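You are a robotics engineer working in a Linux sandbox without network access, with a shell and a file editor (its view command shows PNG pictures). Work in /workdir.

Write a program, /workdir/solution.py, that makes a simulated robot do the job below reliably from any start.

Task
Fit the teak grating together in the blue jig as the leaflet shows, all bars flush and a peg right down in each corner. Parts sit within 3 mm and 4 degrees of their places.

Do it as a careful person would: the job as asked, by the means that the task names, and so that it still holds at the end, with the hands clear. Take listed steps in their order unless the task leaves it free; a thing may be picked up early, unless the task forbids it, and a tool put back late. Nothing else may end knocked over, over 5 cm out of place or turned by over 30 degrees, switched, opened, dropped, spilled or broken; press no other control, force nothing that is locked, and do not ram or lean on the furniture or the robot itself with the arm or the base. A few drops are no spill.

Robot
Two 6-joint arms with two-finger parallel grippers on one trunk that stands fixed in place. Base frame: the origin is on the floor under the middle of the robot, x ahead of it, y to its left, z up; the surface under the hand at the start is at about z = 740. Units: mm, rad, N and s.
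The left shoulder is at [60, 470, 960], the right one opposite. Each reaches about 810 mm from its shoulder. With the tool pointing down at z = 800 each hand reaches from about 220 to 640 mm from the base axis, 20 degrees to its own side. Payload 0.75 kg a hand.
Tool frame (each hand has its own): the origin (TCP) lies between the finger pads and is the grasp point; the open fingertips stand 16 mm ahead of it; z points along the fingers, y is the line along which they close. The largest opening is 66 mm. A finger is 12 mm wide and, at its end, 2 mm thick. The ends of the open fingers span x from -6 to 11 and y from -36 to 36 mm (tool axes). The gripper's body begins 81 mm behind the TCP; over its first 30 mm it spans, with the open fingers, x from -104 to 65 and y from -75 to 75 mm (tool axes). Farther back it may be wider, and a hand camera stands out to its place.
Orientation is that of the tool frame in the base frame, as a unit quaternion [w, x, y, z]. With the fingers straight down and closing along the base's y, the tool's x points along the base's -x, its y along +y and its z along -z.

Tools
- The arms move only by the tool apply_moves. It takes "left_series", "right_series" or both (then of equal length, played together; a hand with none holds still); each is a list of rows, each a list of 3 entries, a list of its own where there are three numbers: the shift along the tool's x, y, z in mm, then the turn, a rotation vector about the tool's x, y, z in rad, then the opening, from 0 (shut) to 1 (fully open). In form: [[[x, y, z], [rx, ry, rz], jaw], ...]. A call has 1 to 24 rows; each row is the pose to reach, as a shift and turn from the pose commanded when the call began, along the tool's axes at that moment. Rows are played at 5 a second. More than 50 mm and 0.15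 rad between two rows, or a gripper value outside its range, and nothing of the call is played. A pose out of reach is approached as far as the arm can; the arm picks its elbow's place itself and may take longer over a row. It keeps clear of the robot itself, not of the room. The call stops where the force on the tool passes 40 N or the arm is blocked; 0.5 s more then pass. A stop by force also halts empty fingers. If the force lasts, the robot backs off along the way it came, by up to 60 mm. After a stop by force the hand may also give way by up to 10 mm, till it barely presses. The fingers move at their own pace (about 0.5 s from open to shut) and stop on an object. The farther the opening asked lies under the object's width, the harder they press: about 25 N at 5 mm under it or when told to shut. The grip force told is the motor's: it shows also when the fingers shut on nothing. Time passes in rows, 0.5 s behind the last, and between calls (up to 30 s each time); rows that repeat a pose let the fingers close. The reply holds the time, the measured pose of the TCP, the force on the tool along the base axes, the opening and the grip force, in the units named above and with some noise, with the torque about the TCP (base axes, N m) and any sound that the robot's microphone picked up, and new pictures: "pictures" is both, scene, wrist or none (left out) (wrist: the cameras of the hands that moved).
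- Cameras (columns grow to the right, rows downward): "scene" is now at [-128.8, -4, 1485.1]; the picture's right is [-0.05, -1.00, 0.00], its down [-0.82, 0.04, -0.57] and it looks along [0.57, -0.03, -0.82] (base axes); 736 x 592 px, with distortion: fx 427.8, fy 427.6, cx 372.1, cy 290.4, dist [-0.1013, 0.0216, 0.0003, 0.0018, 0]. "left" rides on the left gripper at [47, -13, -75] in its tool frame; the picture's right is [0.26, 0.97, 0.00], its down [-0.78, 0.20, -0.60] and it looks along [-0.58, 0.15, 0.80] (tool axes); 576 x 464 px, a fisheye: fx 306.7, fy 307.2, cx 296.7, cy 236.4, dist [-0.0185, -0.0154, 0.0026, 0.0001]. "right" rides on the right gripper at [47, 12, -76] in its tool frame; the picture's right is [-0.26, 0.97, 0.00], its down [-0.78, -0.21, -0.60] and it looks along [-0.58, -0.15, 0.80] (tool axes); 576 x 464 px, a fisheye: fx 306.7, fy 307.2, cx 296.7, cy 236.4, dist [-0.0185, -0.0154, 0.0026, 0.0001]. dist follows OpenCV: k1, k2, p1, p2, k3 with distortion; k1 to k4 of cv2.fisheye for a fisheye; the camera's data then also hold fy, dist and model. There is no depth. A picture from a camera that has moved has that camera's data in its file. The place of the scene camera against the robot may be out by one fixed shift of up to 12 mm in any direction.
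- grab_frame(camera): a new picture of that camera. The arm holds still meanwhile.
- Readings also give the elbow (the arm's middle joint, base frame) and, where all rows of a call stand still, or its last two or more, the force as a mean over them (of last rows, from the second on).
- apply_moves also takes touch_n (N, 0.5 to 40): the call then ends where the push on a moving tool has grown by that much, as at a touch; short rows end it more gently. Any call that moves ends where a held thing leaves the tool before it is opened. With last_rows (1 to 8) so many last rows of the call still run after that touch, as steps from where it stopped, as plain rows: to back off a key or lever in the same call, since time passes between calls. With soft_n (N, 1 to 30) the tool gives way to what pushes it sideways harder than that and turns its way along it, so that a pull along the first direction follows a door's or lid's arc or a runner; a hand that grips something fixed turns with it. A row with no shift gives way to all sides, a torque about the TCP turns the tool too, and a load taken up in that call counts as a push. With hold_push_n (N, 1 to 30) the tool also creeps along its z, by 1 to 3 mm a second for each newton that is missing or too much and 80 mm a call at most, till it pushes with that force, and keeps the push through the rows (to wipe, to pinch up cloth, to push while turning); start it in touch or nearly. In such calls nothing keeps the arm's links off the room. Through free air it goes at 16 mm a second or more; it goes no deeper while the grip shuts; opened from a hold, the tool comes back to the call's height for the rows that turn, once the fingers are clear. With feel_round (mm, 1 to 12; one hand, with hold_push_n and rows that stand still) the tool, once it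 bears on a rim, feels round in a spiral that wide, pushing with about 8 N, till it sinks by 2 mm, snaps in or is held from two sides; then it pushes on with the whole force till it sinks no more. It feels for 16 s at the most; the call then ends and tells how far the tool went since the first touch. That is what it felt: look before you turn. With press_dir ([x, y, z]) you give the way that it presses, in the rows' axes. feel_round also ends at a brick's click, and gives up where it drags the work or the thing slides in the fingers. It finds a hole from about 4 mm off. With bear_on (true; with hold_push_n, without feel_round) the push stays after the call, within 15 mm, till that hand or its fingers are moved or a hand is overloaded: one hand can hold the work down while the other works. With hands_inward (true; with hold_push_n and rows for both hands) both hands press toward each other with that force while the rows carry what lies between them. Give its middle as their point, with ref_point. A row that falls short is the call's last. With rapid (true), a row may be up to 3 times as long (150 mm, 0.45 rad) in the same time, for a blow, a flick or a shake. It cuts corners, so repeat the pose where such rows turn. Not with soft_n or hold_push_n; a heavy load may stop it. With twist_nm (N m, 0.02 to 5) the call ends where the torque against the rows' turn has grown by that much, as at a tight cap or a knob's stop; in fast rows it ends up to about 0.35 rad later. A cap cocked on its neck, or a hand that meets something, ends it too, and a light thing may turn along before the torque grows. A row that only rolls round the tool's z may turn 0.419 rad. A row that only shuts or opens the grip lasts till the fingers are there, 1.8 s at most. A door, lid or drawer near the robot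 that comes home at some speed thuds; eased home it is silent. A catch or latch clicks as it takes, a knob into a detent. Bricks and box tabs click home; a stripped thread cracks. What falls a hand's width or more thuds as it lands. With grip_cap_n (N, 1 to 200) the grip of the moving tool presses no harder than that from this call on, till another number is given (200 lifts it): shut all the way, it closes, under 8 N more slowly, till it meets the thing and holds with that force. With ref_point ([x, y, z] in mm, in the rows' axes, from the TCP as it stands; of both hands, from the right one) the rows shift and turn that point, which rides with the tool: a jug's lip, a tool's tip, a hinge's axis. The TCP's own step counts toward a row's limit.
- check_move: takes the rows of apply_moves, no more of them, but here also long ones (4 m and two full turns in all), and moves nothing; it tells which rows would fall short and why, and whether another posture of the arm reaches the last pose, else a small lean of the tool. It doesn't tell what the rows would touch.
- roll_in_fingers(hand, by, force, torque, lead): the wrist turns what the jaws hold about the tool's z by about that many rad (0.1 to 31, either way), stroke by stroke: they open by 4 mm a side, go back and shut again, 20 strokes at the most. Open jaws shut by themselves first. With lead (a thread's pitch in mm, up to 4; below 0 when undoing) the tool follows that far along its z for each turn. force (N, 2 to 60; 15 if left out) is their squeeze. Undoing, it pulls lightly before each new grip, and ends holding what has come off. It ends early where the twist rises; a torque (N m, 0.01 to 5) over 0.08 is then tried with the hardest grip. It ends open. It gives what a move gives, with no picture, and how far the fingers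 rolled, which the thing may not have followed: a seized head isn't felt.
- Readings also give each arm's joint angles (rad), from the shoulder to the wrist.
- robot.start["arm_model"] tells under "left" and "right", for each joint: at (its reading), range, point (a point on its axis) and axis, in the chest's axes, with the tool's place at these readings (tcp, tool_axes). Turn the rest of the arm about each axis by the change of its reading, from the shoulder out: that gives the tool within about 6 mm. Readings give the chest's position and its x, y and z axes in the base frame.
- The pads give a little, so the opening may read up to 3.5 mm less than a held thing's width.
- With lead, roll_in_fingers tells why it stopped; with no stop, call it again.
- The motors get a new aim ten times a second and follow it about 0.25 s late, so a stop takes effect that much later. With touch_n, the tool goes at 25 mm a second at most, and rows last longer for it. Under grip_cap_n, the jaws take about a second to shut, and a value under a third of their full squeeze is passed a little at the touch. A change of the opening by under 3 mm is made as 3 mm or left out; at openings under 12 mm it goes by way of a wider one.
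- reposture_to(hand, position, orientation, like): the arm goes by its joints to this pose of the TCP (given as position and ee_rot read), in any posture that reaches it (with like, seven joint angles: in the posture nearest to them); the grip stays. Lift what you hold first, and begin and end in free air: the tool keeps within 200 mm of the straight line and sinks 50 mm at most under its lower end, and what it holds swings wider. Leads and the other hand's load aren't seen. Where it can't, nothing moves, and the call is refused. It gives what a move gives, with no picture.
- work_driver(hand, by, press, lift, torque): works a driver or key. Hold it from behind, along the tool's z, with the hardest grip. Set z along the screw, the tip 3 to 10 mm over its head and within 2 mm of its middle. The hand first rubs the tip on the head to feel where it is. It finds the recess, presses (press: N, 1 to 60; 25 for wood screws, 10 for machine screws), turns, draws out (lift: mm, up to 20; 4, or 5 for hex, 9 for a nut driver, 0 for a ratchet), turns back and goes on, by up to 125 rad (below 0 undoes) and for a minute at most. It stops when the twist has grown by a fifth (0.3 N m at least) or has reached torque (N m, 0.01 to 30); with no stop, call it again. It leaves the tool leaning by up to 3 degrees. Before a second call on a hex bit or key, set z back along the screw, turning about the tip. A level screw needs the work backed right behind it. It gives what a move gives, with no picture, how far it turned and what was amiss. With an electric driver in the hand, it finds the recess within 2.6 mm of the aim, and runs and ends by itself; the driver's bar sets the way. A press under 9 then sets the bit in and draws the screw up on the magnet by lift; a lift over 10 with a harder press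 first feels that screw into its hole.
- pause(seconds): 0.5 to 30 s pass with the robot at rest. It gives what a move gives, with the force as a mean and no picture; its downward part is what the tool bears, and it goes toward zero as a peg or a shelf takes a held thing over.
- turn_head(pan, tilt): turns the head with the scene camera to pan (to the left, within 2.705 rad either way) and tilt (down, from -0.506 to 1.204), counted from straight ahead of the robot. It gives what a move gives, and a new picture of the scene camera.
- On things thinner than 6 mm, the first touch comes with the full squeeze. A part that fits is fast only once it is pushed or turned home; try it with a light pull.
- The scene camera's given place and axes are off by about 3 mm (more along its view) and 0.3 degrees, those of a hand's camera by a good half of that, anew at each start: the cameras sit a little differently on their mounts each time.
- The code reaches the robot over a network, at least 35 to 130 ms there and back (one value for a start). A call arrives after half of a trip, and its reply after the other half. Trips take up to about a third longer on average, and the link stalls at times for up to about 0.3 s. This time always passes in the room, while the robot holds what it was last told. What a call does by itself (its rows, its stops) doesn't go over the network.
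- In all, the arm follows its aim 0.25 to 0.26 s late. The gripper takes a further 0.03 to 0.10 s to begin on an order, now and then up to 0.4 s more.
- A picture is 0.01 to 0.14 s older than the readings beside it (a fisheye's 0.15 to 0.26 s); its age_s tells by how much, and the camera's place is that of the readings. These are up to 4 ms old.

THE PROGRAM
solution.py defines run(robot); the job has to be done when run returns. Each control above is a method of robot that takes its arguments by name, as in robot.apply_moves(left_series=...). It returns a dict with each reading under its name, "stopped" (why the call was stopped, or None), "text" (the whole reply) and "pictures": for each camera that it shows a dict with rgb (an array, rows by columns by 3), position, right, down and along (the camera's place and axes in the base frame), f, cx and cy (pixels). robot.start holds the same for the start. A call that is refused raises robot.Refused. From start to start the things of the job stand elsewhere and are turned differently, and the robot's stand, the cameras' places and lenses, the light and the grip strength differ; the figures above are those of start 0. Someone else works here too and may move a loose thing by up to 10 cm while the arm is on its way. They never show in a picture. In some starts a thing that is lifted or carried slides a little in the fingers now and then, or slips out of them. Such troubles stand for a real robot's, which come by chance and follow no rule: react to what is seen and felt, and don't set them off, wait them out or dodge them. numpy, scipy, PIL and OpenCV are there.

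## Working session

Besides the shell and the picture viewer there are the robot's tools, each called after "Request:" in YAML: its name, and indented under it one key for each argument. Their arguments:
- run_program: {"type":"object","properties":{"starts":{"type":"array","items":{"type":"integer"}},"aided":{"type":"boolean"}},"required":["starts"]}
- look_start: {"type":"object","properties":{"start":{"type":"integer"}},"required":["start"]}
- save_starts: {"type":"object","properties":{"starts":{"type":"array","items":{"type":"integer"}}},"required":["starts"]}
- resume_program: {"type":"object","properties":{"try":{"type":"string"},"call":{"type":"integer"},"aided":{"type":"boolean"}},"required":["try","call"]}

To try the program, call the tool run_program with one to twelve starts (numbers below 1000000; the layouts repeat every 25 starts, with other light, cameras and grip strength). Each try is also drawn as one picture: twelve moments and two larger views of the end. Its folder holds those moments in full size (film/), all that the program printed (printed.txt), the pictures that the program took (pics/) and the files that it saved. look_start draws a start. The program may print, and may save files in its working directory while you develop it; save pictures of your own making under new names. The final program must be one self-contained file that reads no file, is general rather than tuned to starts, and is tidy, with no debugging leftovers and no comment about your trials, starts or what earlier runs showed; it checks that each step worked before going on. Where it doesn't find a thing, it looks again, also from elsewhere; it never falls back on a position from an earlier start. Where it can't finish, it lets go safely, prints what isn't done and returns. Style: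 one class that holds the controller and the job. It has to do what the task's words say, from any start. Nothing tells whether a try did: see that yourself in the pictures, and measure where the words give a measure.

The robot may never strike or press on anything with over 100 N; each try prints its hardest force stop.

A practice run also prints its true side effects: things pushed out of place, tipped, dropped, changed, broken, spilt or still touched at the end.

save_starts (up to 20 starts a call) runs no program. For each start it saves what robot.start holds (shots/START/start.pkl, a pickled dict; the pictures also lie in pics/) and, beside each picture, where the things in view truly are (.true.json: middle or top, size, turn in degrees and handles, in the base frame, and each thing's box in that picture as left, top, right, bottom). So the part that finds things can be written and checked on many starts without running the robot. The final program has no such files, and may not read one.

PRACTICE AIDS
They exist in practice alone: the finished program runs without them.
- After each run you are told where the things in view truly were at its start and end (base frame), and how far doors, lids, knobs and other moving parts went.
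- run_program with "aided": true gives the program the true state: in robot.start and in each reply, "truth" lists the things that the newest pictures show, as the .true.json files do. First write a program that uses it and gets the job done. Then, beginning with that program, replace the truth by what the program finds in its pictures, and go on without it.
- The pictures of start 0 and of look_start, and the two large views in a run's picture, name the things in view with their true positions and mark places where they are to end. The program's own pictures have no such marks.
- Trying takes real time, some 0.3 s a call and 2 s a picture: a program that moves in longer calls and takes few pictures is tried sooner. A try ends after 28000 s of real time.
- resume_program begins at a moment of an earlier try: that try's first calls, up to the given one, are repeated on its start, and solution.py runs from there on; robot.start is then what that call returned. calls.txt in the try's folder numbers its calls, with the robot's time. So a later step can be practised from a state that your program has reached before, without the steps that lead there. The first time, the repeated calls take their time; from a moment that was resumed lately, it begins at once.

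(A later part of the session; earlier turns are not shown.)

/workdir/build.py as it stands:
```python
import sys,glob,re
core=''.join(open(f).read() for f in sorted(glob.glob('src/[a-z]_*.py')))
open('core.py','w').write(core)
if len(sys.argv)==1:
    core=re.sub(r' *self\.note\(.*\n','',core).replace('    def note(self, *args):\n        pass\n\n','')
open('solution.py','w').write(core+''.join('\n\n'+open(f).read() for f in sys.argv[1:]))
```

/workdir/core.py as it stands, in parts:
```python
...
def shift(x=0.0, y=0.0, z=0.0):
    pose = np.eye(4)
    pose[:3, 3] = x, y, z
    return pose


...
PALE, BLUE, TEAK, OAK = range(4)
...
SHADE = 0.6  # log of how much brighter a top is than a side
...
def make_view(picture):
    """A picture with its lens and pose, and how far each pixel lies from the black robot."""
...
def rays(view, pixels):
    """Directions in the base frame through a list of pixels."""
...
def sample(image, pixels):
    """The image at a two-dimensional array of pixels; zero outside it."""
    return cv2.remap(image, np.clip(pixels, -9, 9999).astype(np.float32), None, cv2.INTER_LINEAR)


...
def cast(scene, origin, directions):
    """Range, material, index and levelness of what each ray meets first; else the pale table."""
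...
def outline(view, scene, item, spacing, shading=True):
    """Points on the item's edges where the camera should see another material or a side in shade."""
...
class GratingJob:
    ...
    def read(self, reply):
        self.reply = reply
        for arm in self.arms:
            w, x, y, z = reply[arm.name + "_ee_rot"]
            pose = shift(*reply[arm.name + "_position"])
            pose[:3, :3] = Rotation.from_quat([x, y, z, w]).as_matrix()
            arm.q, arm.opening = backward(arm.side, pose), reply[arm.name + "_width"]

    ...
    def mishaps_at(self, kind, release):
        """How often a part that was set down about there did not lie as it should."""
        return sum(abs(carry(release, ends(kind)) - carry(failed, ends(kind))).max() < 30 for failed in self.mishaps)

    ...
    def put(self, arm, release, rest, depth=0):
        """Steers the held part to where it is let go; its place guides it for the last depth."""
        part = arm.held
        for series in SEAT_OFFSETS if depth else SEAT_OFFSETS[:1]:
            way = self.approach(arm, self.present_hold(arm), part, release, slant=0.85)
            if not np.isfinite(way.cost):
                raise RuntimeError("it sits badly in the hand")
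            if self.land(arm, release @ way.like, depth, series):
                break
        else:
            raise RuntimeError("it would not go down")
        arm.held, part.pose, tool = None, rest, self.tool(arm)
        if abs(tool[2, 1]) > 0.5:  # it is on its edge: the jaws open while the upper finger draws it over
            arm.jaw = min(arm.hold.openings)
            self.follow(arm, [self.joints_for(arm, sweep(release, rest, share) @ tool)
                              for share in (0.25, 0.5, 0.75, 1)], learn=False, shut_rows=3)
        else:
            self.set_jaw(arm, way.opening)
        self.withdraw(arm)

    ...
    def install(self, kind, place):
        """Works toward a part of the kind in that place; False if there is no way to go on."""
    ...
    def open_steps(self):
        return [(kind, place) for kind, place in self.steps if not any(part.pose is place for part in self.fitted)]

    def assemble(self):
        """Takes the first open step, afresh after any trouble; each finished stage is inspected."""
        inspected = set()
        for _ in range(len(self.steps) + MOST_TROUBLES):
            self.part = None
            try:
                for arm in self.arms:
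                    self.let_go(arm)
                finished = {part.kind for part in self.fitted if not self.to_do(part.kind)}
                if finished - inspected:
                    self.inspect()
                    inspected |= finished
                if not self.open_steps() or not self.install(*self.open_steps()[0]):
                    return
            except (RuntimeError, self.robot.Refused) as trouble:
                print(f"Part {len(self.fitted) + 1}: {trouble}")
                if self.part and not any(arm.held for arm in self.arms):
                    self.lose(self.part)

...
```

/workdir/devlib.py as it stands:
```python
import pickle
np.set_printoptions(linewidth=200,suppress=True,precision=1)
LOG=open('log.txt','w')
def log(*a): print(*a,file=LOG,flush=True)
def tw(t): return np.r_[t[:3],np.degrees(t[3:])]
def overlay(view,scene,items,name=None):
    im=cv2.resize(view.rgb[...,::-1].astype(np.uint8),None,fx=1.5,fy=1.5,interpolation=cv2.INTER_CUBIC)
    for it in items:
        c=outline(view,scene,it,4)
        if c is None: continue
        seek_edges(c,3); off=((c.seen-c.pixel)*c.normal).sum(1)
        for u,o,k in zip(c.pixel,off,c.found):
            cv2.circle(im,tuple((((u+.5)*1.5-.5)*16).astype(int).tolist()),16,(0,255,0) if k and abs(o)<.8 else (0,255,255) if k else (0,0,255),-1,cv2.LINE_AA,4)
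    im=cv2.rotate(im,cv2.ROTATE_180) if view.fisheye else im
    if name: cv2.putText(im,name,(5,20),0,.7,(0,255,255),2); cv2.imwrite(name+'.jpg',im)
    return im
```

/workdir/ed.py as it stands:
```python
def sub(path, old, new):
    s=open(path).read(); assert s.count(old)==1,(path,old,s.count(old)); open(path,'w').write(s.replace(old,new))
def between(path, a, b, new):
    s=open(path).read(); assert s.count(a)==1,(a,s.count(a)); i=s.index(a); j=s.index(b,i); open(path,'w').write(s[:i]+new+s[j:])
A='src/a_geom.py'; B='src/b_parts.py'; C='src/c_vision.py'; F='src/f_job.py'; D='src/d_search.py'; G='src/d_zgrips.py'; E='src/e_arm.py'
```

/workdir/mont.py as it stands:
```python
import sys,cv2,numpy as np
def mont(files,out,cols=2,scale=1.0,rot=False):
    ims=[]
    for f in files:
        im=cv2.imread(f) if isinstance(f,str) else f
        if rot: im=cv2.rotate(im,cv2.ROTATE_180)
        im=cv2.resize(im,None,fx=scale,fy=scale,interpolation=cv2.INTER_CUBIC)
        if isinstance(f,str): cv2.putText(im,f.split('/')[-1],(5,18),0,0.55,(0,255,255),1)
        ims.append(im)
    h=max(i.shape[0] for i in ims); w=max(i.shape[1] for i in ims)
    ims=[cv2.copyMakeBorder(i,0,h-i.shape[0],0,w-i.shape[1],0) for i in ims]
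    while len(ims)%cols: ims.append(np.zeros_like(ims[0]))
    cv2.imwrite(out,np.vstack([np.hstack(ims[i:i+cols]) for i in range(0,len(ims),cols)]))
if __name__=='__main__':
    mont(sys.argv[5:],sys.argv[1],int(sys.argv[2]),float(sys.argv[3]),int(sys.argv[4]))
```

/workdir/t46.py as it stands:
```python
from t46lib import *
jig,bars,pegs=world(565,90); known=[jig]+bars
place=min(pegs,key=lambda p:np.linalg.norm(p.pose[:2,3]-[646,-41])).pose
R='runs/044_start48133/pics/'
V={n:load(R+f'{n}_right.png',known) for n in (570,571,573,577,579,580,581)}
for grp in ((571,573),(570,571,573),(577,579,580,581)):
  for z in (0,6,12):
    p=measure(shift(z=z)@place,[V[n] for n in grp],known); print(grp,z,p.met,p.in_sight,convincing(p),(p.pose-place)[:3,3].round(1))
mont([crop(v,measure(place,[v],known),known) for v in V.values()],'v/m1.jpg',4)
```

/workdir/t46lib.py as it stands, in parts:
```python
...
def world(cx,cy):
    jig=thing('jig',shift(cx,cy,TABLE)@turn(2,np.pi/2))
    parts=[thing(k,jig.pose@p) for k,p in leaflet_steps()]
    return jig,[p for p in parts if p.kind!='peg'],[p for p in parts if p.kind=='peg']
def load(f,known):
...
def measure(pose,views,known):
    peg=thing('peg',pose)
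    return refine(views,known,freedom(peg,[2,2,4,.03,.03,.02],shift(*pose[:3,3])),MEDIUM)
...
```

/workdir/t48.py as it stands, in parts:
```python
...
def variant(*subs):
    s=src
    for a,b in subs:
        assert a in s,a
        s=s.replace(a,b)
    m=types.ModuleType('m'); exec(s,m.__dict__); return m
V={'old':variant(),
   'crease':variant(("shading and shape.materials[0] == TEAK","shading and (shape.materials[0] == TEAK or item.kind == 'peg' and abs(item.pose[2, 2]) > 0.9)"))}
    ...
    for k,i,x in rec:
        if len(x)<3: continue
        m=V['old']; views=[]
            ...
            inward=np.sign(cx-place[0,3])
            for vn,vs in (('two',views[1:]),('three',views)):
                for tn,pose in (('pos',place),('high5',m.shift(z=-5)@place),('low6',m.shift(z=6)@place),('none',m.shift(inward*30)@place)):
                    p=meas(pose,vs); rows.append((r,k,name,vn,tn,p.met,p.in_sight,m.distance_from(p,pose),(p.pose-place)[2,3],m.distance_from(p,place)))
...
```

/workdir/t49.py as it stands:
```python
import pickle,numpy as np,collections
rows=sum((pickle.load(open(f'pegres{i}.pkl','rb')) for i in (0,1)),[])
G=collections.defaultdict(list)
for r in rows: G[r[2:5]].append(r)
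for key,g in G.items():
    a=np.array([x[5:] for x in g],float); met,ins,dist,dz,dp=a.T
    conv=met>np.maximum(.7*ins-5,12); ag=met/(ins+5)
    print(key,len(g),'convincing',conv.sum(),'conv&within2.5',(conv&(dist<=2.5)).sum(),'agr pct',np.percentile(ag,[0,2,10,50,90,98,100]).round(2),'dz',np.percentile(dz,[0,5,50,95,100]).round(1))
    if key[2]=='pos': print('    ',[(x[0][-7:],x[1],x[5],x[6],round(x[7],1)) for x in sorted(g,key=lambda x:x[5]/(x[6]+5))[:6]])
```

View /workdir/v/m1.jpg

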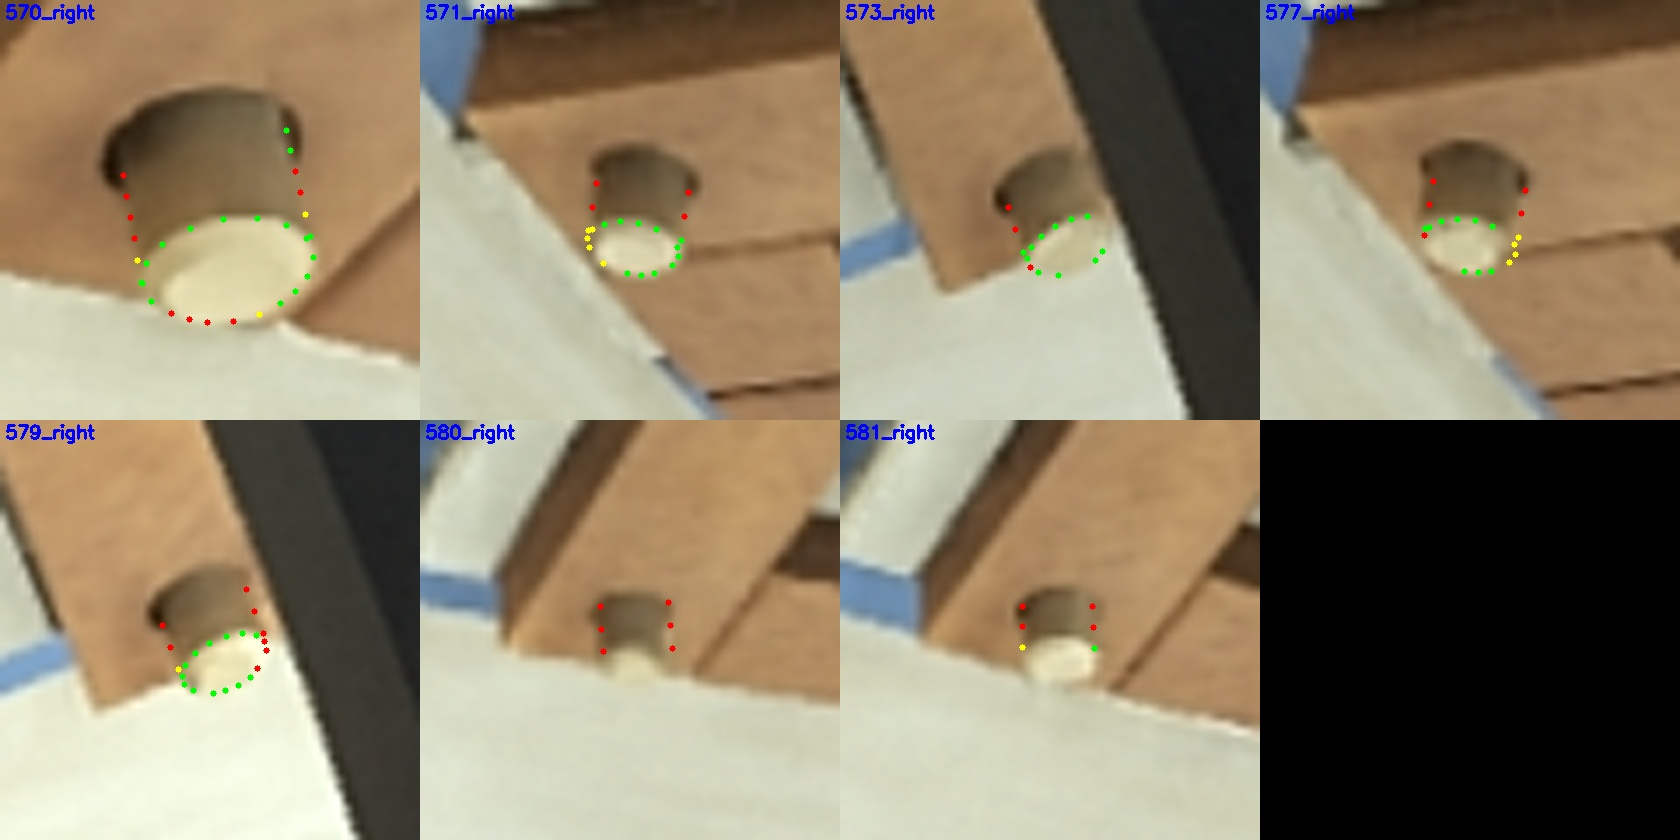

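```bash
cd /workdir && cat > t51.py <<'EOF'
import sys,pickle
from t46lib import *
data=pickle.load(open(f'pegset{sys.argv[1]}.pkl','rb')); rows=[]
for r,(cx,cy,rec) in data.items():
    jig,bars,pegs=world(cx,cy); known=[jig]+bars
    for k,i,x in rec:
        if len(x)<3 or ('7308' in r and k>1): continue
        for f,pose,share in x:
            pic=json.load(open(f[:-4]+'.json')); pic['rgb']=cv2.imread(f)[...,::-1].copy()
            v=make_view(pic); v.pose=pose; p=measure(pegs[k].pose,[v],known)
            c=outline(v,known+[p],p,4)
            if not c: continue
            mat,lev=cast(known+[p],v.pose[:3,3],rays(v,c.pixel+2.2*c.normal))[1::2]
            d=sum(np.log(sample(v.rgb,(c.pixel-s*c.normal)[None])[0]+6)-np.log(sample(v.rgb,(c.pixel+s*c.normal)[None])[0]+6) for s in (1,2,3))/3
            for j in np.flatnonzero(~c.shaded): rows.append((r,k,mat[j],lev[j]>.6,c.lit[j],d[j]@c.weights[j],d[j].mean()))
pickle.dump(rows,open(f'pegcol{sys.argv[1]}.pkl','wb'))
EOF
(OMP_NUM_THREADS=1 timeout 570 python t51.py 0 &  OMP_NUM_THREADS=1 timeout 570 python t51.py 1; wait)
python - <<'EOF'
import pickle,numpy as np,collections
rows=sum((pickle.load(open(f'pegcol{i}.pkl','rb')) for i in (0,1)),[])
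G=collections.defaultdict(list)
for r in rows: G[tuple(int(x) for x in r[2:5])].append(r)
for key,g in sorted(G.items()):
    a=np.array([x[5:] for x in g]); P=[2,10,50,90]
    print('mat,outer level,inner level',key,len(g),'chroma',np.percentile(a[:,0],P).round(2),'lum',np.percentile(a[:,1],P).round(2),'corr',np.corrcoef(a.T)[0,1].round(2))
    if len(g)>200:
        for w in (-1,-.7,-.5,-.3,0,.3,.5,1):
            s=a[:,0]+w*a[:,1]; per=collections.defaultdict(list)
            for x,y in zip(g,s): per[x[:2]].append(y>.33)
            print('    w',w,'found',(s>.33).mean().round(3),'worst pegs',np.sort([np.mean(v) for v in per.values() if len(v)>8])[:5].round(2))
        s=np.maximum(a[:,0],abs(a[:,1])/.6); print('    max',(s>.33).mean().round(3))
EOF
```

```text
mat,outer level,inner level (0, 0, 1) 1 chroma [0.09 0.09 0.09 0.09] lum [0.22 0.22 0.22 0.22] corr nan
mat,outer level,inner level (0, 1, 0) 10 chroma [0.57 0.65 1.04 1.25] lum [-0.89 -0.88 -0.62 -0.46] corr -0.72
mat,outer level,inner level (0, 1, 1) 586 chroma [0.14 0.27 0.45 0.59] lum [-0.2  -0.11 -0.01  0.13] corr -0.33
    w -1 found 0.724 worst pegs [0.   0.1  0.46 0.56 0.8 ]
    w -0.7 found 0.747 worst pegs [0.   0.1  0.38 0.56 0.8 ]
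    w -0.5 found 0.77 worst pegs [0.   0.1  0.38 0.56 0.8 ]
    w -0.3 found 0.794 worst pegs [0.   0.1  0.38 0.56 0.8 ]
    w 0 found 0.829 worst pegs [0.1  0.3  0.38 0.56 0.8 ]
    w 0.3 found 0.858 worst pegs [0.1  0.38 0.56 0.6  0.8 ]
    w 0.5 found 0.881 worst pegs [0.1  0.38 0.6  0.62 0.8 ]
    w 1 found 0.93 worst pegs [0.1  0.23 0.62 0.8  1.  ]
    max 0.852
mat,outer level,inner level (2, 0, 1) 168 chroma [0.49 0.53 0.63 0.72] lum [0.43 0.49 0.61 0.82] corr 0.56
mat,outer level,inner level (2, 1, 0) 4393 chroma [0.15 0.26 0.42 0.55] lum [-0.4  -0.2   0.13  0.52] corr 0.69
    w -1 found 0.417 worst pegs [0.1  0.11 0.14 0.17 0.18]
    w -0.7 found 0.494 worst pegs [0.21 0.22 0.23 0.25 0.25]
    w -0.5 found 0.59 worst pegs [0.06 0.29 0.3  0.32 0.33]
    w -0.3 found 0.688 worst pegs [0.17 0.24 0.32 0.42 0.43]
    w 0 found 0.781 worst pegs [0.27 0.33 0.42 0.42 0.42]
    w 0.3 found 0.773 worst pegs [0.23 0.33 0.33 0.38 0.43]
    w 0.5 found 0.765 worst pegs [0.23 0.33 0.33 0.33 0.43]
    w 1 found 0.747 worst pegs [0.29 0.29 0.31 0.33 0.33]
    max 0.885
mat,outer level,inner level (2, 1, 1) 7793 chroma [0.36 0.44 0.55 0.64] lum [0.2  0.3  0.45 0.62] corr 0.44
    w -1 found 0.009 worst pegs [0. 0. 0. 0. 0.]
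    w -0.7 found 0.094 worst pegs [0. 0. 0. 0. 0.]
    w -0.5 found 0.488 worst pegs [0.06 0.07 0.08 0.09 0.1 ]
    w -0.3 found 0.866 worst pegs [0.44 0.49 0.56 0.6  0.6 ]
    w 0 found 0.989 worst pegs [0.89 0.89 0.91 0.93 0.93]
    w 0.3 found 0.998 worst pegs [0.89 0.9  0.93 0.95 0.95]
    w 0.5 found 0.999 worst pegs [0.95 0.95 0.95 0.97 0.97]
    w 1 found 0.999 worst pegs [0.95 0.95 0.95 0.95 0.97]
    max 0.998
numpy/lib/_function_base_impl.py:3057: RuntimeWarning: Degrees of freedom <= 0 for slice
  c = cov(x, y, rowvar, dtype=dtype)
numpy/lib/_function_base_impl.py:2914: RuntimeWarning: divide by zero encountered in divide
  c *= np.true_divide(1, fact)
numpy/lib/_function_base_impl.py:2914: RuntimeWarning: invalid value encountered in multiply
  c *= np.true_divide(1, fact)
```

```bash
cd /workdir && python - <<'EOF'
s=open('t48.py').read()
i=s.index("V={'old'"); j=s.index("data=pickle")
s=s[:i]+"""A="    weights[shaded] = 1 / (3 * SHADE)"
V={'old':variant(),**{f'x{g}':variant((A,f"    weights[(own == OAK) & (material[0] == TEAK)] *= {g}\\n"+A)) for g in (1.5,2)}}
"""+s[j:]
s=s.replace("(('two',views[1:]),('three',views))","(('two',views[1:]),)").replace("('none',m.shift(inward*30)@place)):","('none',m.shift(inward*30)@place))+((('hole',parts[12+k].pose),) if k<2 else ()):").replace("if len(x)<3: continue","if len(x)<3 or ('7308' in r and k>1): continue")
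open('t48.py','w').write(s)
EOF
(OMP_NUM_THREADS=1 timeout 570 python t48.py 0 &  OMP_NUM_THREADS=1 timeout 570 python t48.py 1; wait); python t49.py | sed 's/np.float64//g'
```

```text
('old', 'two', 'pos') 200 convincing 200 conv&within2.5 200 agr pct [0.59 0.62 0.71 0.81 0.87 0.9  0.91] dz [-0.5 -0.1  0.2  0.6  1. ]
     [('rt48133', 1, 22, 32, (0.5)), ('rt48128', 0, 21, 30, (0.6)), ('start21', 3, 35, 52, (0.3)), ('art7310', 3, 36, 53, (0.4)), ('rt48132', 0, 20, 27, (1.1)), ('art7301', 2, 38, 53, (0.5))]
('old', 'two', 'high5') 200 convincing 179 conv&within2.5 0 agr pct [0.   0.16 0.45 0.81 0.88 0.89 0.91] dz [-6.  -4.9 -0.5  0.   0.3]
('old', 'two', 'low6') 200 convincing 108 conv&within2.5 0 agr pct [0.13 0.19 0.28 0.69 0.86 0.89 0.92] dz [0.7 0.9 1.6 6.6 7.9]
('old', 'two', 'none') 200 convincing 0 conv&within2.5 0 agr pct [0.   0.   0.05 0.09 0.11 0.12 0.21] dz [-1.9 -0.4  0.3  0.8  1.2]
('old', 'two', 'hole') 102 convincing 0 conv&within2.5 0 agr pct [0.   0.   0.   0.06 0.17 0.23 0.33] dz [-0.8 -0.4  0.   1.9  2.1]
('x1.5', 'two', 'pos') 200 convincing 200 conv&within2.5 200 agr pct [0.6  0.69 0.76 0.85 0.9  0.91 0.92] dz [-0.5 -0.1  0.2  0.6  1. ]
     [('rt48128', 0, 21, 30, (0.6)), ('rt48133', 1, 24, 31, (0.6)), ('start21', 3, 39, 52, (0.8)), ('rt48122', 0, 24, 30, (0.2)), ('rt48133', 0, 24, 30, (0.4)), ('rt48116', 1, 42, 55, (0.5))]
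('x1.5', 'two', 'high5') 200 convincing 184 conv&within2.5 0 agr pct [0.   0.29 0.74 0.85 0.91 0.91 0.91] dz [-5.9 -4.5 -0.4  0.   0.3]
('x1.5', 'two', 'low6') 200 convincing 113 conv&within2.5 0 agr pct [0.19 0.27 0.33 0.75 0.89 0.91 0.92] dz [0.7 0.9 1.5 6.7 7.9]
('x1.5', 'two', 'none') 200 convincing 0 conv&within2.5 0 agr pct [0.   0.   0.05 0.09 0.11 0.12 0.24] dz [-2.  -0.3  0.3  0.8  1.2]
('x1.5', 'two', 'hole') 102 convincing 0 conv&within2.5 0 agr pct [0.   0.   0.   0.06 0.2  0.24 0.4 ] dz [-1.1 -0.4  0.   1.8  2.1]
('x2', 'two', 'pos') 200 convincing 200 conv&within2.5 200 agr pct [0.6  0.69 0.77 0.85 0.9  0.91 0.92] dz [-0.5 -0.1  0.2  0.6  1. ]
     [('rt48128', 0, 21, 30, (0.6)), ('rt48133', 1, 23, 31, (0.5)), ('start21', 3, 37, 52, (0.7)), ('rt48122', 0, 24, 30, (0.2)), ('rt48133', 0, 24, 30, (0.4)), ('rt48116', 1, 42, 55, (0.5))]
('x2', 'two', 'high5') 200 convincing 184 conv&within2.5 0 agr pct [0.16 0.31 0.73 0.85 0.91 0.91 0.92] dz [-5.7 -4.2 -0.4  0.   0.2]
('x2', 'two', 'low6') 200 convincing 113 conv&within2.5 1 agr pct [0.19 0.28 0.34 0.75 0.89 0.91 0.92] dz [0.7 0.9 1.6 6.7 7.9]
('x2', 'two', 'none') 200 convincing 0 conv&within2.5 0 agr pct [0.   0.   0.05 0.09 0.11 0.12 0.24] dz [-2.  -0.4  0.3  0.8  1.2]
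('x2', 'two', 'hole') 102 convincing 1 conv&within2.5 1 agr pct [0.   0.   0.   0.07 0.21 0.32 0.43] dz [-1.  -0.5  0.   1.9  2.1]
```

```bash
cd /workdir && python - <<'EOF'
from ed import *
sub(C,"""    weights[shaded] = 1 / (3 * SHADE)
""","""    weights[(own == OAK) & (material[0] == TEAK)] *= 1.5  # the teak's glow reddens a peg
    weights[shaded] = 1 / (3 * SHADE)
""")
EOF
python build.py devlib.py devrun.py; python t46.py; cat lg.sh; diff -r src src_044.bak; grep -n "note" build.py
```

```text
(571, 573) 0 23 31 True [ 0.3  0.1 -0.4]
(571, 573) 6 8 42 False [-0.5  0.3  5.6]
(571, 573) 12 10 51 False [ 0.7  0.2 12.3]
(570, 571, 573) 0 44 62 True [ 0.4  0.1 -0.2]
(570, 571, 573) 6 20 85 False [0.6 0.2 7.2]
(570, 571, 573) 12 19 96 False [ 0.6  0.2 12.3]
(577, 579, 580, 581) 0 30 50 False [-0.1 -0.1 -0.2]
(577, 579, 580, 581) 6 15 70 False [-0.3 -0.3  5.1]
(577, 579, 580, 581) 12 13 89 False [ 0.1  0.3 12.9]
grep -h "TAKE\|TROUBLE\|FOUND\|ROUND\|DROP\|INSPECT\|DRAG\|SHOW\|left \[\|left  \[\|STOP" runs/$1/log.txt | sed -e 's/array//g; s/  */ /g; s/\[ /[/g; s/\. / /g; s/\.,/,/g; s/\.\]/]/g; s/\.0\b//g; s/ F \[[^]]*\]//; s/long frame rail/LR/; s/short frame rail/SR/; s/long bearer/LB/; s/cross slat/CS/' | cut -c1-${2:-190}
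diff -r src/c_vision.py src_044.bak/c_vision.py
88,89c88
<     upward = shape.normals @ item.pose[2, :3]
<     shading &= abs(item.pose[2, 2]) > 0.9 if item.kind == "peg" else item.kind != "jig"
---
>     upward, shading = shape.normals @ item.pose[2, :3], shading and shape.materials[0] == TEAK
123d121
<     weights[(own == OAK) & (material[0] == TEAK)] *= 1.5  # the teak's glow reddens a peg
diff -r src/e_arm.py src_044.bak/e_arm.py
41,42c41
<         self.loose, self.fitted, self.leaflet = [], [], []
<         self.vacated, self.drags, self.mishaps = [], [], []
---
>         self.loose, self.fitted, self.vacated, self.drags, self.leaflet = [], [], [], [], []
diff -r src/f_job.py src_044.bak/f_job.py
261,264d260
<     def mishaps_at(self, kind, release):
<         """How often a part that was set down about there did not lie as it should."""
<         return sum(abs(carry(release, ends(kind)) - carry(failed, ends(kind))).max() < 30 for failed in self.mishaps)
< 
298d293
<             giving = np.array(giving) + [[6 * self.mishaps_at(part.kind, release)] for release, _ in places]
557d551
<             self.mishaps.append(plan.release)
5:    core=re.sub(r' *self\.note\(.*\n','',core).replace('    def note(self, *args):\n        pass\n\n','')
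```

```bash
cd /workdir && python - <<'EOF'
from ed import *
sub(F,"""        else:
            raise RuntimeError("it would not go down")""","""        else:
            self.mishaps.append(release)
            raise RuntimeError("it would not go down")""")
sub(F,'''"""How often a part that was set down about there did not lie as it should."""''','''"""How often it has gone wrong to set a part down about there."""''')
sub(F,"""    def assemble(self):
        \"\"\"Takes the first open step, afresh""","""    def next_step(self):
        \"\"\"The first open step; a place that has failed twice waits for the others of its kind.\"\"\"
        steps = self.open_steps()
        return min((step for step in steps if step[0] == steps[0][0]), key=lambda step: self.mishaps_at(*step) // 2)

    def assemble(self):
        \"\"\"Takes the next step, afresh""")
sub(F,"self.install(*self.open_steps()[0])","self.install(*self.next_step())")
EOF
cat > devblind.py <<'EOF'
class Blind(Dev):
    def measure(s,part,views):
        p=super().measure(part,views)
        if p.kind=='peg' and np.linalg.norm((p.pose-s.steps[11][1])[:2,3])<12: p.met=0
        return p
    def look_round(s,*a):
        s.sr=0; return super().look_round(*a)
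def run(robot):
    J=Blind(robot)
    try: J.run()
    except SystemExit: print('gave up')
    finally: print('legs',J.legs,'seats',J.seats,'troubles',J.troubles,'fitted',len(J.fitted))
EOF
python build.py devlib.py devrun.py devblind.py; python -c "import solution"
```

```text
(no output)
```

Request:
run_program:
  starts: [48133,48124]
  aided: true

```text
start 48133: the program ran to its end; ended at 3133 s after 967 calls; force stops 0; side effects: none; picture: runs/045_start48133/film.png
truly, at the start (base frame, mm): long frame rail middle [505.0, 439.0, 750.0], turned 0.0 degrees; long bearer middle [574.0, 297.0, 750.0], turned -6.0 degrees; long bearer middle [497.0, 518.0, 750.0], turned -177.0 degrees; long frame rail middle [560.0, 384.0, 750.0], turned -1.0 degrees; short frame rail middle [466.0, -255.0, 750.0], turned -89.0 degrees; cross slat middle [397.0, -168.0, 750.0], turned 88.0 degrees; cross slat middle [508.0, -230.0, 750.0], turned -90.0 degrees; cross slat middle [570.0, -289.0, 750.0], turned -88.0 degrees; cross slat middle [735.0, -257.0, 750.0], turned 89.0 degrees; short frame rail middle [642.0, -207.0, 750.0], turned -107.0 degrees; oak peg middle [425.0, 185.0, 755.0], turned -155.0 degrees; oak peg middle [349.0, 181.0, 755.0], turned -148.0 degrees; oak peg middle [338.0, 96.0, 755.0], turned 95.0 degrees; oak peg middle [364.0, -27.0, 755.0], turned 131.0 degrees
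truly, at the end (base frame, mm): long frame rail middle [646.0, 90.0, 762.0], turned 90.0 degrees; long bearer middle [590.0, 90.0, 762.0], turned -90.0 degrees; long bearer middle [540.0, 90.0, 762.0], turned 90.0 degrees; long frame rail middle [484.0, 90.0, 762.0], turned -90.0 degrees; short frame rail middle [566.0, -41.0, 762.0], turned -180.0 degrees; cross slat middle [565.0, 115.0, 762.0], turned -180.0 degrees; cross slat middle [565.0, 165.0, 762.0], turned 0.0 degrees; cross slat middle [565.0, 65.0, 762.0], turned 0.0 degrees; cross slat middle [565.0, 15.0, 762.0], turned -180.0 degrees; short frame rail middle [565.0, 221.0, 762.0], turned 0.0 degrees; oak peg middle [484.0, 221.0, 767.0], turned -147.0 degrees; oak peg middle [646.0, 221.0, 767.0], turned 173.0 degrees
Part 10: no grip could take it, so it was slid aside
Part 12: it does not lie as it was put
Part 12: it would not go down
peg: nowhere to be found
Not fitted: peg
legs 21 seats 31 troubles 2 fitted 13

start 48124: the program ran to its end; ended at 3001 s after 870 calls; force stops 0; side effects: none; picture: runs/045_start48124/film.png
truly, at the start (base frame, mm): long frame rail middle [495.0, 282.0, 750.0], turned -3.0 degrees; long bearer middle [547.0, 157.0, 750.0], turned -6.0 degrees; long bearer middle [450.0, 447.0, 750.0], turned 9.0 degrees; long frame rail middle [465.0, 217.0, 750.0], turned 0.0 degrees; short frame rail middle [399.0, -359.0, 750.0], turned -89.0 degrees; cross slat middle [345.0, -376.0, 750.0], turned -88.0 degrees; cross slat middle [451.0, -384.0, 750.0], turned -86.0 degrees; cross slat middle [674.0, -344.0, 750.0], turned -88.0 degrees; cross slat middle [507.0, -351.0, 750.0], turned -88.0 degrees; short frame rail middle [599.0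, -367.0, 750.0], turned -75.0 degrees; oak peg middle [355.0, 90.0, 755.0], turned 50.0 degrees; oak peg middle [390.0, -26.0, 755.0], turned 125.0 degrees; oak peg middle [318.0, -53.0, 755.0], turned 2.0 degrees; oak peg middle [304.0, -201.0, 755.0], turned 112.0 degrees
truly, at the end (base frame, mm): long frame rail middle [596.0, -60.0, 762.0], turned -90.0 degrees; long bearer middle [540.0, -60.0, 762.0], turned -90.0 degrees; long bearer middle [490.0, -60.0, 762.0], turned -90.0 degrees; long frame rail middle [434.0, -60.0, 762.0], turned -90.0 degrees; short frame rail middle [514.0, 71.0, 762.0], turned 0.0 degrees; cross slat middle [515.0, -85.0, 762.0], turned 0.0 degrees; cross slat middle [515.0, -35.0, 762.0], turned -180.0 degrees; cross slat middle [515.0, -135.0, 762.0], turned -180.0 degrees; cross slat middle [515.0, 15.0, 762.0], turned -180.0 degrees; short frame rail middle [515.0, -191.0, 762.0], turned 0.0 degrees; oak peg middle [433.0, 70.0, 767.0], turned 166.0 degrees; oak peg middle [596.0, -191.0, 767.0], turned 157.0 degrees; oak peg middle [596.0, 71.0, 767.0], turned 58.0 degrees
Part 2: it slipped out of the fingers
Part 12: it does not lie as it was put
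Part 12: it is not where it was
Part 12: it is not where it was
Part 12: it is not where it was
Part 12: it is not where it was
Part 12: it is not where it was
Part 12: it does not lie as it was put
gave up
legs 24 seats 24 troubles 9 fitted 13
```

```bash
cd /workdir && bash lg.sh 045_start48124 200 | awk '/TAKE 10/{p=1} p' ; echo; bash lg.sh 045_start48133 170 | awk '/TAKE 10/{p=1} p' | grep -v ROUND
```

```text
TAKE 10 peg [316.9 -51.9 755 ] roll 0 left final cost 1.5 at [0 0 6] pitch 0.5 w 10 lean 0 call 341 t927
 left [0.3 0 0.3] 41/54 dist 0.5
TAKE 11 peg [389.4 -25.3 755 ] roll 0 right final cost 0 at [0 0 6] pitch 0.2 w 10 lean -0 call 366 t991
 left [-0.4 0.1 0.1] 0/54 dist 0.6
TROUBLE it does not lie as it was put at [596.3 -189.3 767.1] call 384
ROUND 2 [596.3 -189.3] [([595, -191, 767], 104, 0)]
ROUND 3 [559.6 -160 ] [([595, -191, 767], 104, 0)]
ROUND 4 [689.8 -160 ] [([595, -191, 767], 104, 0)]
ROUND 5 [559.6 -320.3] [([595, -191, 767], 104, 0)]
ROUND 6 [689.8 -320.3] []
ROUND 7 [429.3 -160 ] [([595, -191, 767], 104, 0), ([304, -201, 755], 112, 0)]
ROUND 8 [559.6 0.2] [([595, -191, 767], 104, 0)]
ROUND 9 [689.8 0.2] []
ROUND 10 [429.3 -320.3] [([304, -201, 755], 112, 0)]
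ROUND 11 [429.3 0.2] [([355, 90, 755], 50, 0)]
ROUND 12 [559.6 -480.6] []
ROUND 13 [299 -160] [([304, -201, 755], 112, 0)]
FOUND [(([350, 81, 755]), ([-0, -0, 1]), '25/30')]
INSPECT 109/110 193/196 108/110 129/129 105/130 99/130 104/111 109/110 111/112 100/104 2/4
TAKE 11 peg [350.2 80.9 755 ] roll 0 right final cost 0 at [0 0 6] pitch 0.2 w 10 lean 0 call 456 t1382
TROUBLE it is not where it was at [350.2 80.9 755 ] call 457
ROUND 14 [350.2 80.9] [([355, 90, 755], 50, 0)]
ROUND 15 [299 160.5] [([355, 90, 755], 50, 0)]
ROUND 16 [299 0.2] [([355, 90, 755], 50, 0)]
ROUND 17 [429.3 160.5] [([355, 90, 755], 50, 0)]
ROUND 18 [429.3 0.2] [([355, 90, 755], 50, 0)]
ROUND 19 [559.6 160.5] []
ROUND 20 [559.6 0.2] [([595, -191, 767], 104, 0)]
ROUND 21 [299 320.8] []
ROUND 22 [299 -160] [([304, -201, 755], 112, 0)]
FOUND [(([350, 81, 755]), ([-0, 0, 1]), '27/30')]
INSPECT 108/110 189/192 109/110 130/130 103/129 105/146 109/113 109/109 112/112 98/102 2/4
TAKE 11 peg [350.5 81.3 755 ] roll 0 right final cost 0 at [0 0 6] pitch 0.2 w 10 lean 0 call 510 t1638
TROUBLE it is not where it was at [350.5 81.3 755 ] call 511
ROUND 23 [350.5 81.3] [([355, 90, 755], 50, 0)]
ROUND 24 [299 160.5] [([355, 90, 755], 50, 0)]
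ROUND 25 [299 0.2] [([355, 90, 755], 50, 0)]
ROUND 26 [429.3 160.5] [([355, 90, 755], 50, 0)]
ROUND 27 [429.3 0.2] [([355, 90, 755], 50, 0)]
ROUND 28 [559.6 160.5] []
ROUND 29 [559.6 0.2] [([595, -191, 767], 104, 0)]
ROUND 30 [299 320.8] []
ROUND 31 [299 -160] [([304, -201, 755], 112, 0)]
FOUND [(([351, 82, 755]), ([-0, 0, 1]), '27/30')]
INSPECT 109/110 190/193 108/110 130/130 103/129 112/157 105/110 108/108 111/113 98/101 2/4
TAKE 11 peg [350.5 81.8 755 ] roll 0 right final cost 0 at [0 0 6] pitch 0.2 w 10 lean 0 call 564 t1896
TROUBLE it is not where it was at [350.5 81.8 755 ] call 565
ROUND 32 [350.5 81.8] [([355, 90, 755], 50, 0)]
ROUND 33 [299 160.5] [([355, 90, 755], 50, 0)]
ROUND 34 [299 0.2] [([355, 90, 755], 50, 0)]
ROUND 35 [429.3 160.5] [([355, 90, 755], 50, 0)]
ROUND 36 [429.3 0.2] [([355, 90, 755], 50, 0)]
ROUND 37 [559.6 160.5] []
ROUND 38 [559.6 0.2] [([595, -191, 767], 104, 0)]
ROUND 39 [299 320.8] []
ROUND 40 [299 -160] [([304, -201, 755], 112, 0)]
FOUND [(([351, 82, 755]), ([-0, 0, 1]), '27/30')]
INSPECT 110/110 189/192 110/111 129/129 104/130 97/134 105/111 109/109 108/110 99/104 1/4
TAKE 11 peg [350.8 82.2 755 ] roll 0 right final cost 0 at [0 0 6] pitch 0.2 w 10 lean 0 call 618 t2157
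TROUBLE it is not where it was at [350.8 82.2 755 ] call 619
ROUND 41 [350.8 82.2] [([355, 90, 755], 50, 0)]
ROUND 42 [299 160.5] [([355, 90, 755], 50, 0)]
ROUND 43 [299 0.2] [([355, 90, 755], 50, 0)]
ROUND 44 [429.3 160.5] [([355, 90, 755], 50, 0)]
ROUND 45 [429.3 0.2] [([355, 90, 755], 50, 0)]
ROUND 46 [559.6 160.5] []
ROUND 47 [559.6 0.2] [([595, -191, 767], 104, 0)]
ROUND 48 [299 320.8] []
ROUND 49 [299 -160] [([304, -201, 755], 112, 0)]
FOUND [(([351, 83, 755]), ([-0, 0, 1]), '27/30')]
INSPECT 109/110 190/193 108/110 131/131 105/131 114/156 108/113 109/109 107/108 99/103 1/5
TAKE 11 peg [350.9 82.6 755 ] roll 0 right final cost 0 at [0 0 6] pitch 0.2 w 10 lean 0 call 672 t2412
TROUBLE it is not where it was at [350.9 82.6 755 ] call 673
ROUND 50 [350.9 82.6] [([355, 90, 755], 50, 0)]
ROUND 51 [299 160.5] [([355, 90, 755], 50, 0)]
ROUND 52 [299 0.2] [([355, 90, 755], 50, 0)]
ROUND 53 [429.3 160.5] [([355, 90, 755], 50, 0)]
ROUND 54 [429.3 0.2] [([355, 90, 755], 50, 0)]
ROUND 55 [559.6 160.5] []
ROUND 56 [559.6 0.2] [([595, -191, 767], 104, 0)]
ROUND 57 [299 320.8] []
ROUND 58 [299 -160] [([304, -201, 755], 112, 0)]
FOUND [(([351, 83, 755]), ([-0, 0, 1]), '27/30')]
INSPECT 108/110 191/194 109/110 130/130 106/130 105/144 106/113 110/110 111/112 98/102 2/4
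TAKE 11 peg [351.1 82.9 755 ] roll 0 right final cost 0 at [0 0 6] pitch 0.2 w 10 lean 0 call 726 t2669
SHOW
 left [-0.1 0 0.4] 0/51 dist 0.4
TROUBLE it does not lie as it was put at [596.7 -189.3 767.4] call 792
ROUND 59 [596.7 -189.3] [([585, -200, 777], -92, 90), ([596, -191, 767], 158, 2)]
FOUND [(([586, -200, 777]), ([-1, -0, -0]), '109/146')]
INSPECT 110/110 190/193 109/110 130/130 104/128 95/132 109/113 110/110 109/112 98/102 2/4
TAKE 11 peg [586.2 -199.5 777 ] roll 0 right final cost 6.8 at [0.8 0 10 ] pitch 1.02 w 10 lean 0 call 802 t2850
SHOW
 left [-0.2 0.2 -0 ] 42/51 dist 0.5
TAKE 12 peg [304.4 -201 755 ] roll 0 right final cost 0.5 at [0 0 6] pitch 0.2 w 10 lean -0 call 838 t2942
 left [-0.4 0.2 -0.2] 45/48 dist 0.7
TAKE 13 peg [354.1 91.7 755 ] roll 0 right final cost 0.5 at [0 0 6] pitch 0.35 w 10 lean 0 call 859 t2992
TROUBLE it is not where it was at [354.1 91.7 755 ] call 861

TAKE 10 peg [369.2 -23.3 755 ] roll 0 left final cost 0.5 at [0 0 6] pitch 0.35 w 10 lean -0 call 376 t1004
 left [0.2 0.3 0.2] 45/53 dist 0.4
TAKE 11 peg [342.8 100 755 ] roll 0 right final cost 5.3 at [0 0 6] pitch 0.78 w 10 lean -0 call 398 t1070
 left [0.2 -0.2 0 ] 0/39 dist 0.3
TROUBLE it does not lie as it was put at [651.8 -37.1 767 ] call 421
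FOUND []
TAKE 11 peg [352.8 185.9 755 ] roll 0 right final cost 6.6 at [0 0 6] pitch 0.78 w 10 lean 0 call 583 t1875
SHOW
SHOW
TROUBLE it would not go down at [655.6 -39.3 819.1] call 694
FOUND [(([604, -296, 745]), ([-1, 0, -0]), '120/120')]
INSPECT 110/111 190/192 117/119 127/127 88/95 101/122 100/104 107/107 114/115 112/118 4/8
TAKE 11 peg [604.3 -296 745.1] roll 0 right STAGE cost 16.1 at [2.5 0 0 ] pitch 1.57 w 10 lean 0 call 714 t2125
 left [1 -0.1 -0.1] 84/84 dist 1
TAKE 11 peg [401.7 -325.6 744.8] roll 0 right STAGE cost 8.6 at [0 0 6] pitch 0.78 w 10 lean 0 call 733 t2191
 left [1 -1.3 -0.3] 92/96 dist 1.6
TAKE 11 peg [403.9 93.7 766.7] roll 0 left final cost 0 at [0 0 6] pitch 0.2 w 10 lean 0.01 call 754 t2270
 left [-0.2 -0.1 -0 ] 51/52 dist 0.3
TAKE 12 peg [429.8 188.5 755 ] roll 0 left final cost 1.7 at [0 0 6] pitch 0.5 w 10 lean 0 call 779 t2323
 left [0.3 0.1 -0.2] 45/49 dist 0.4
FOUND []
```

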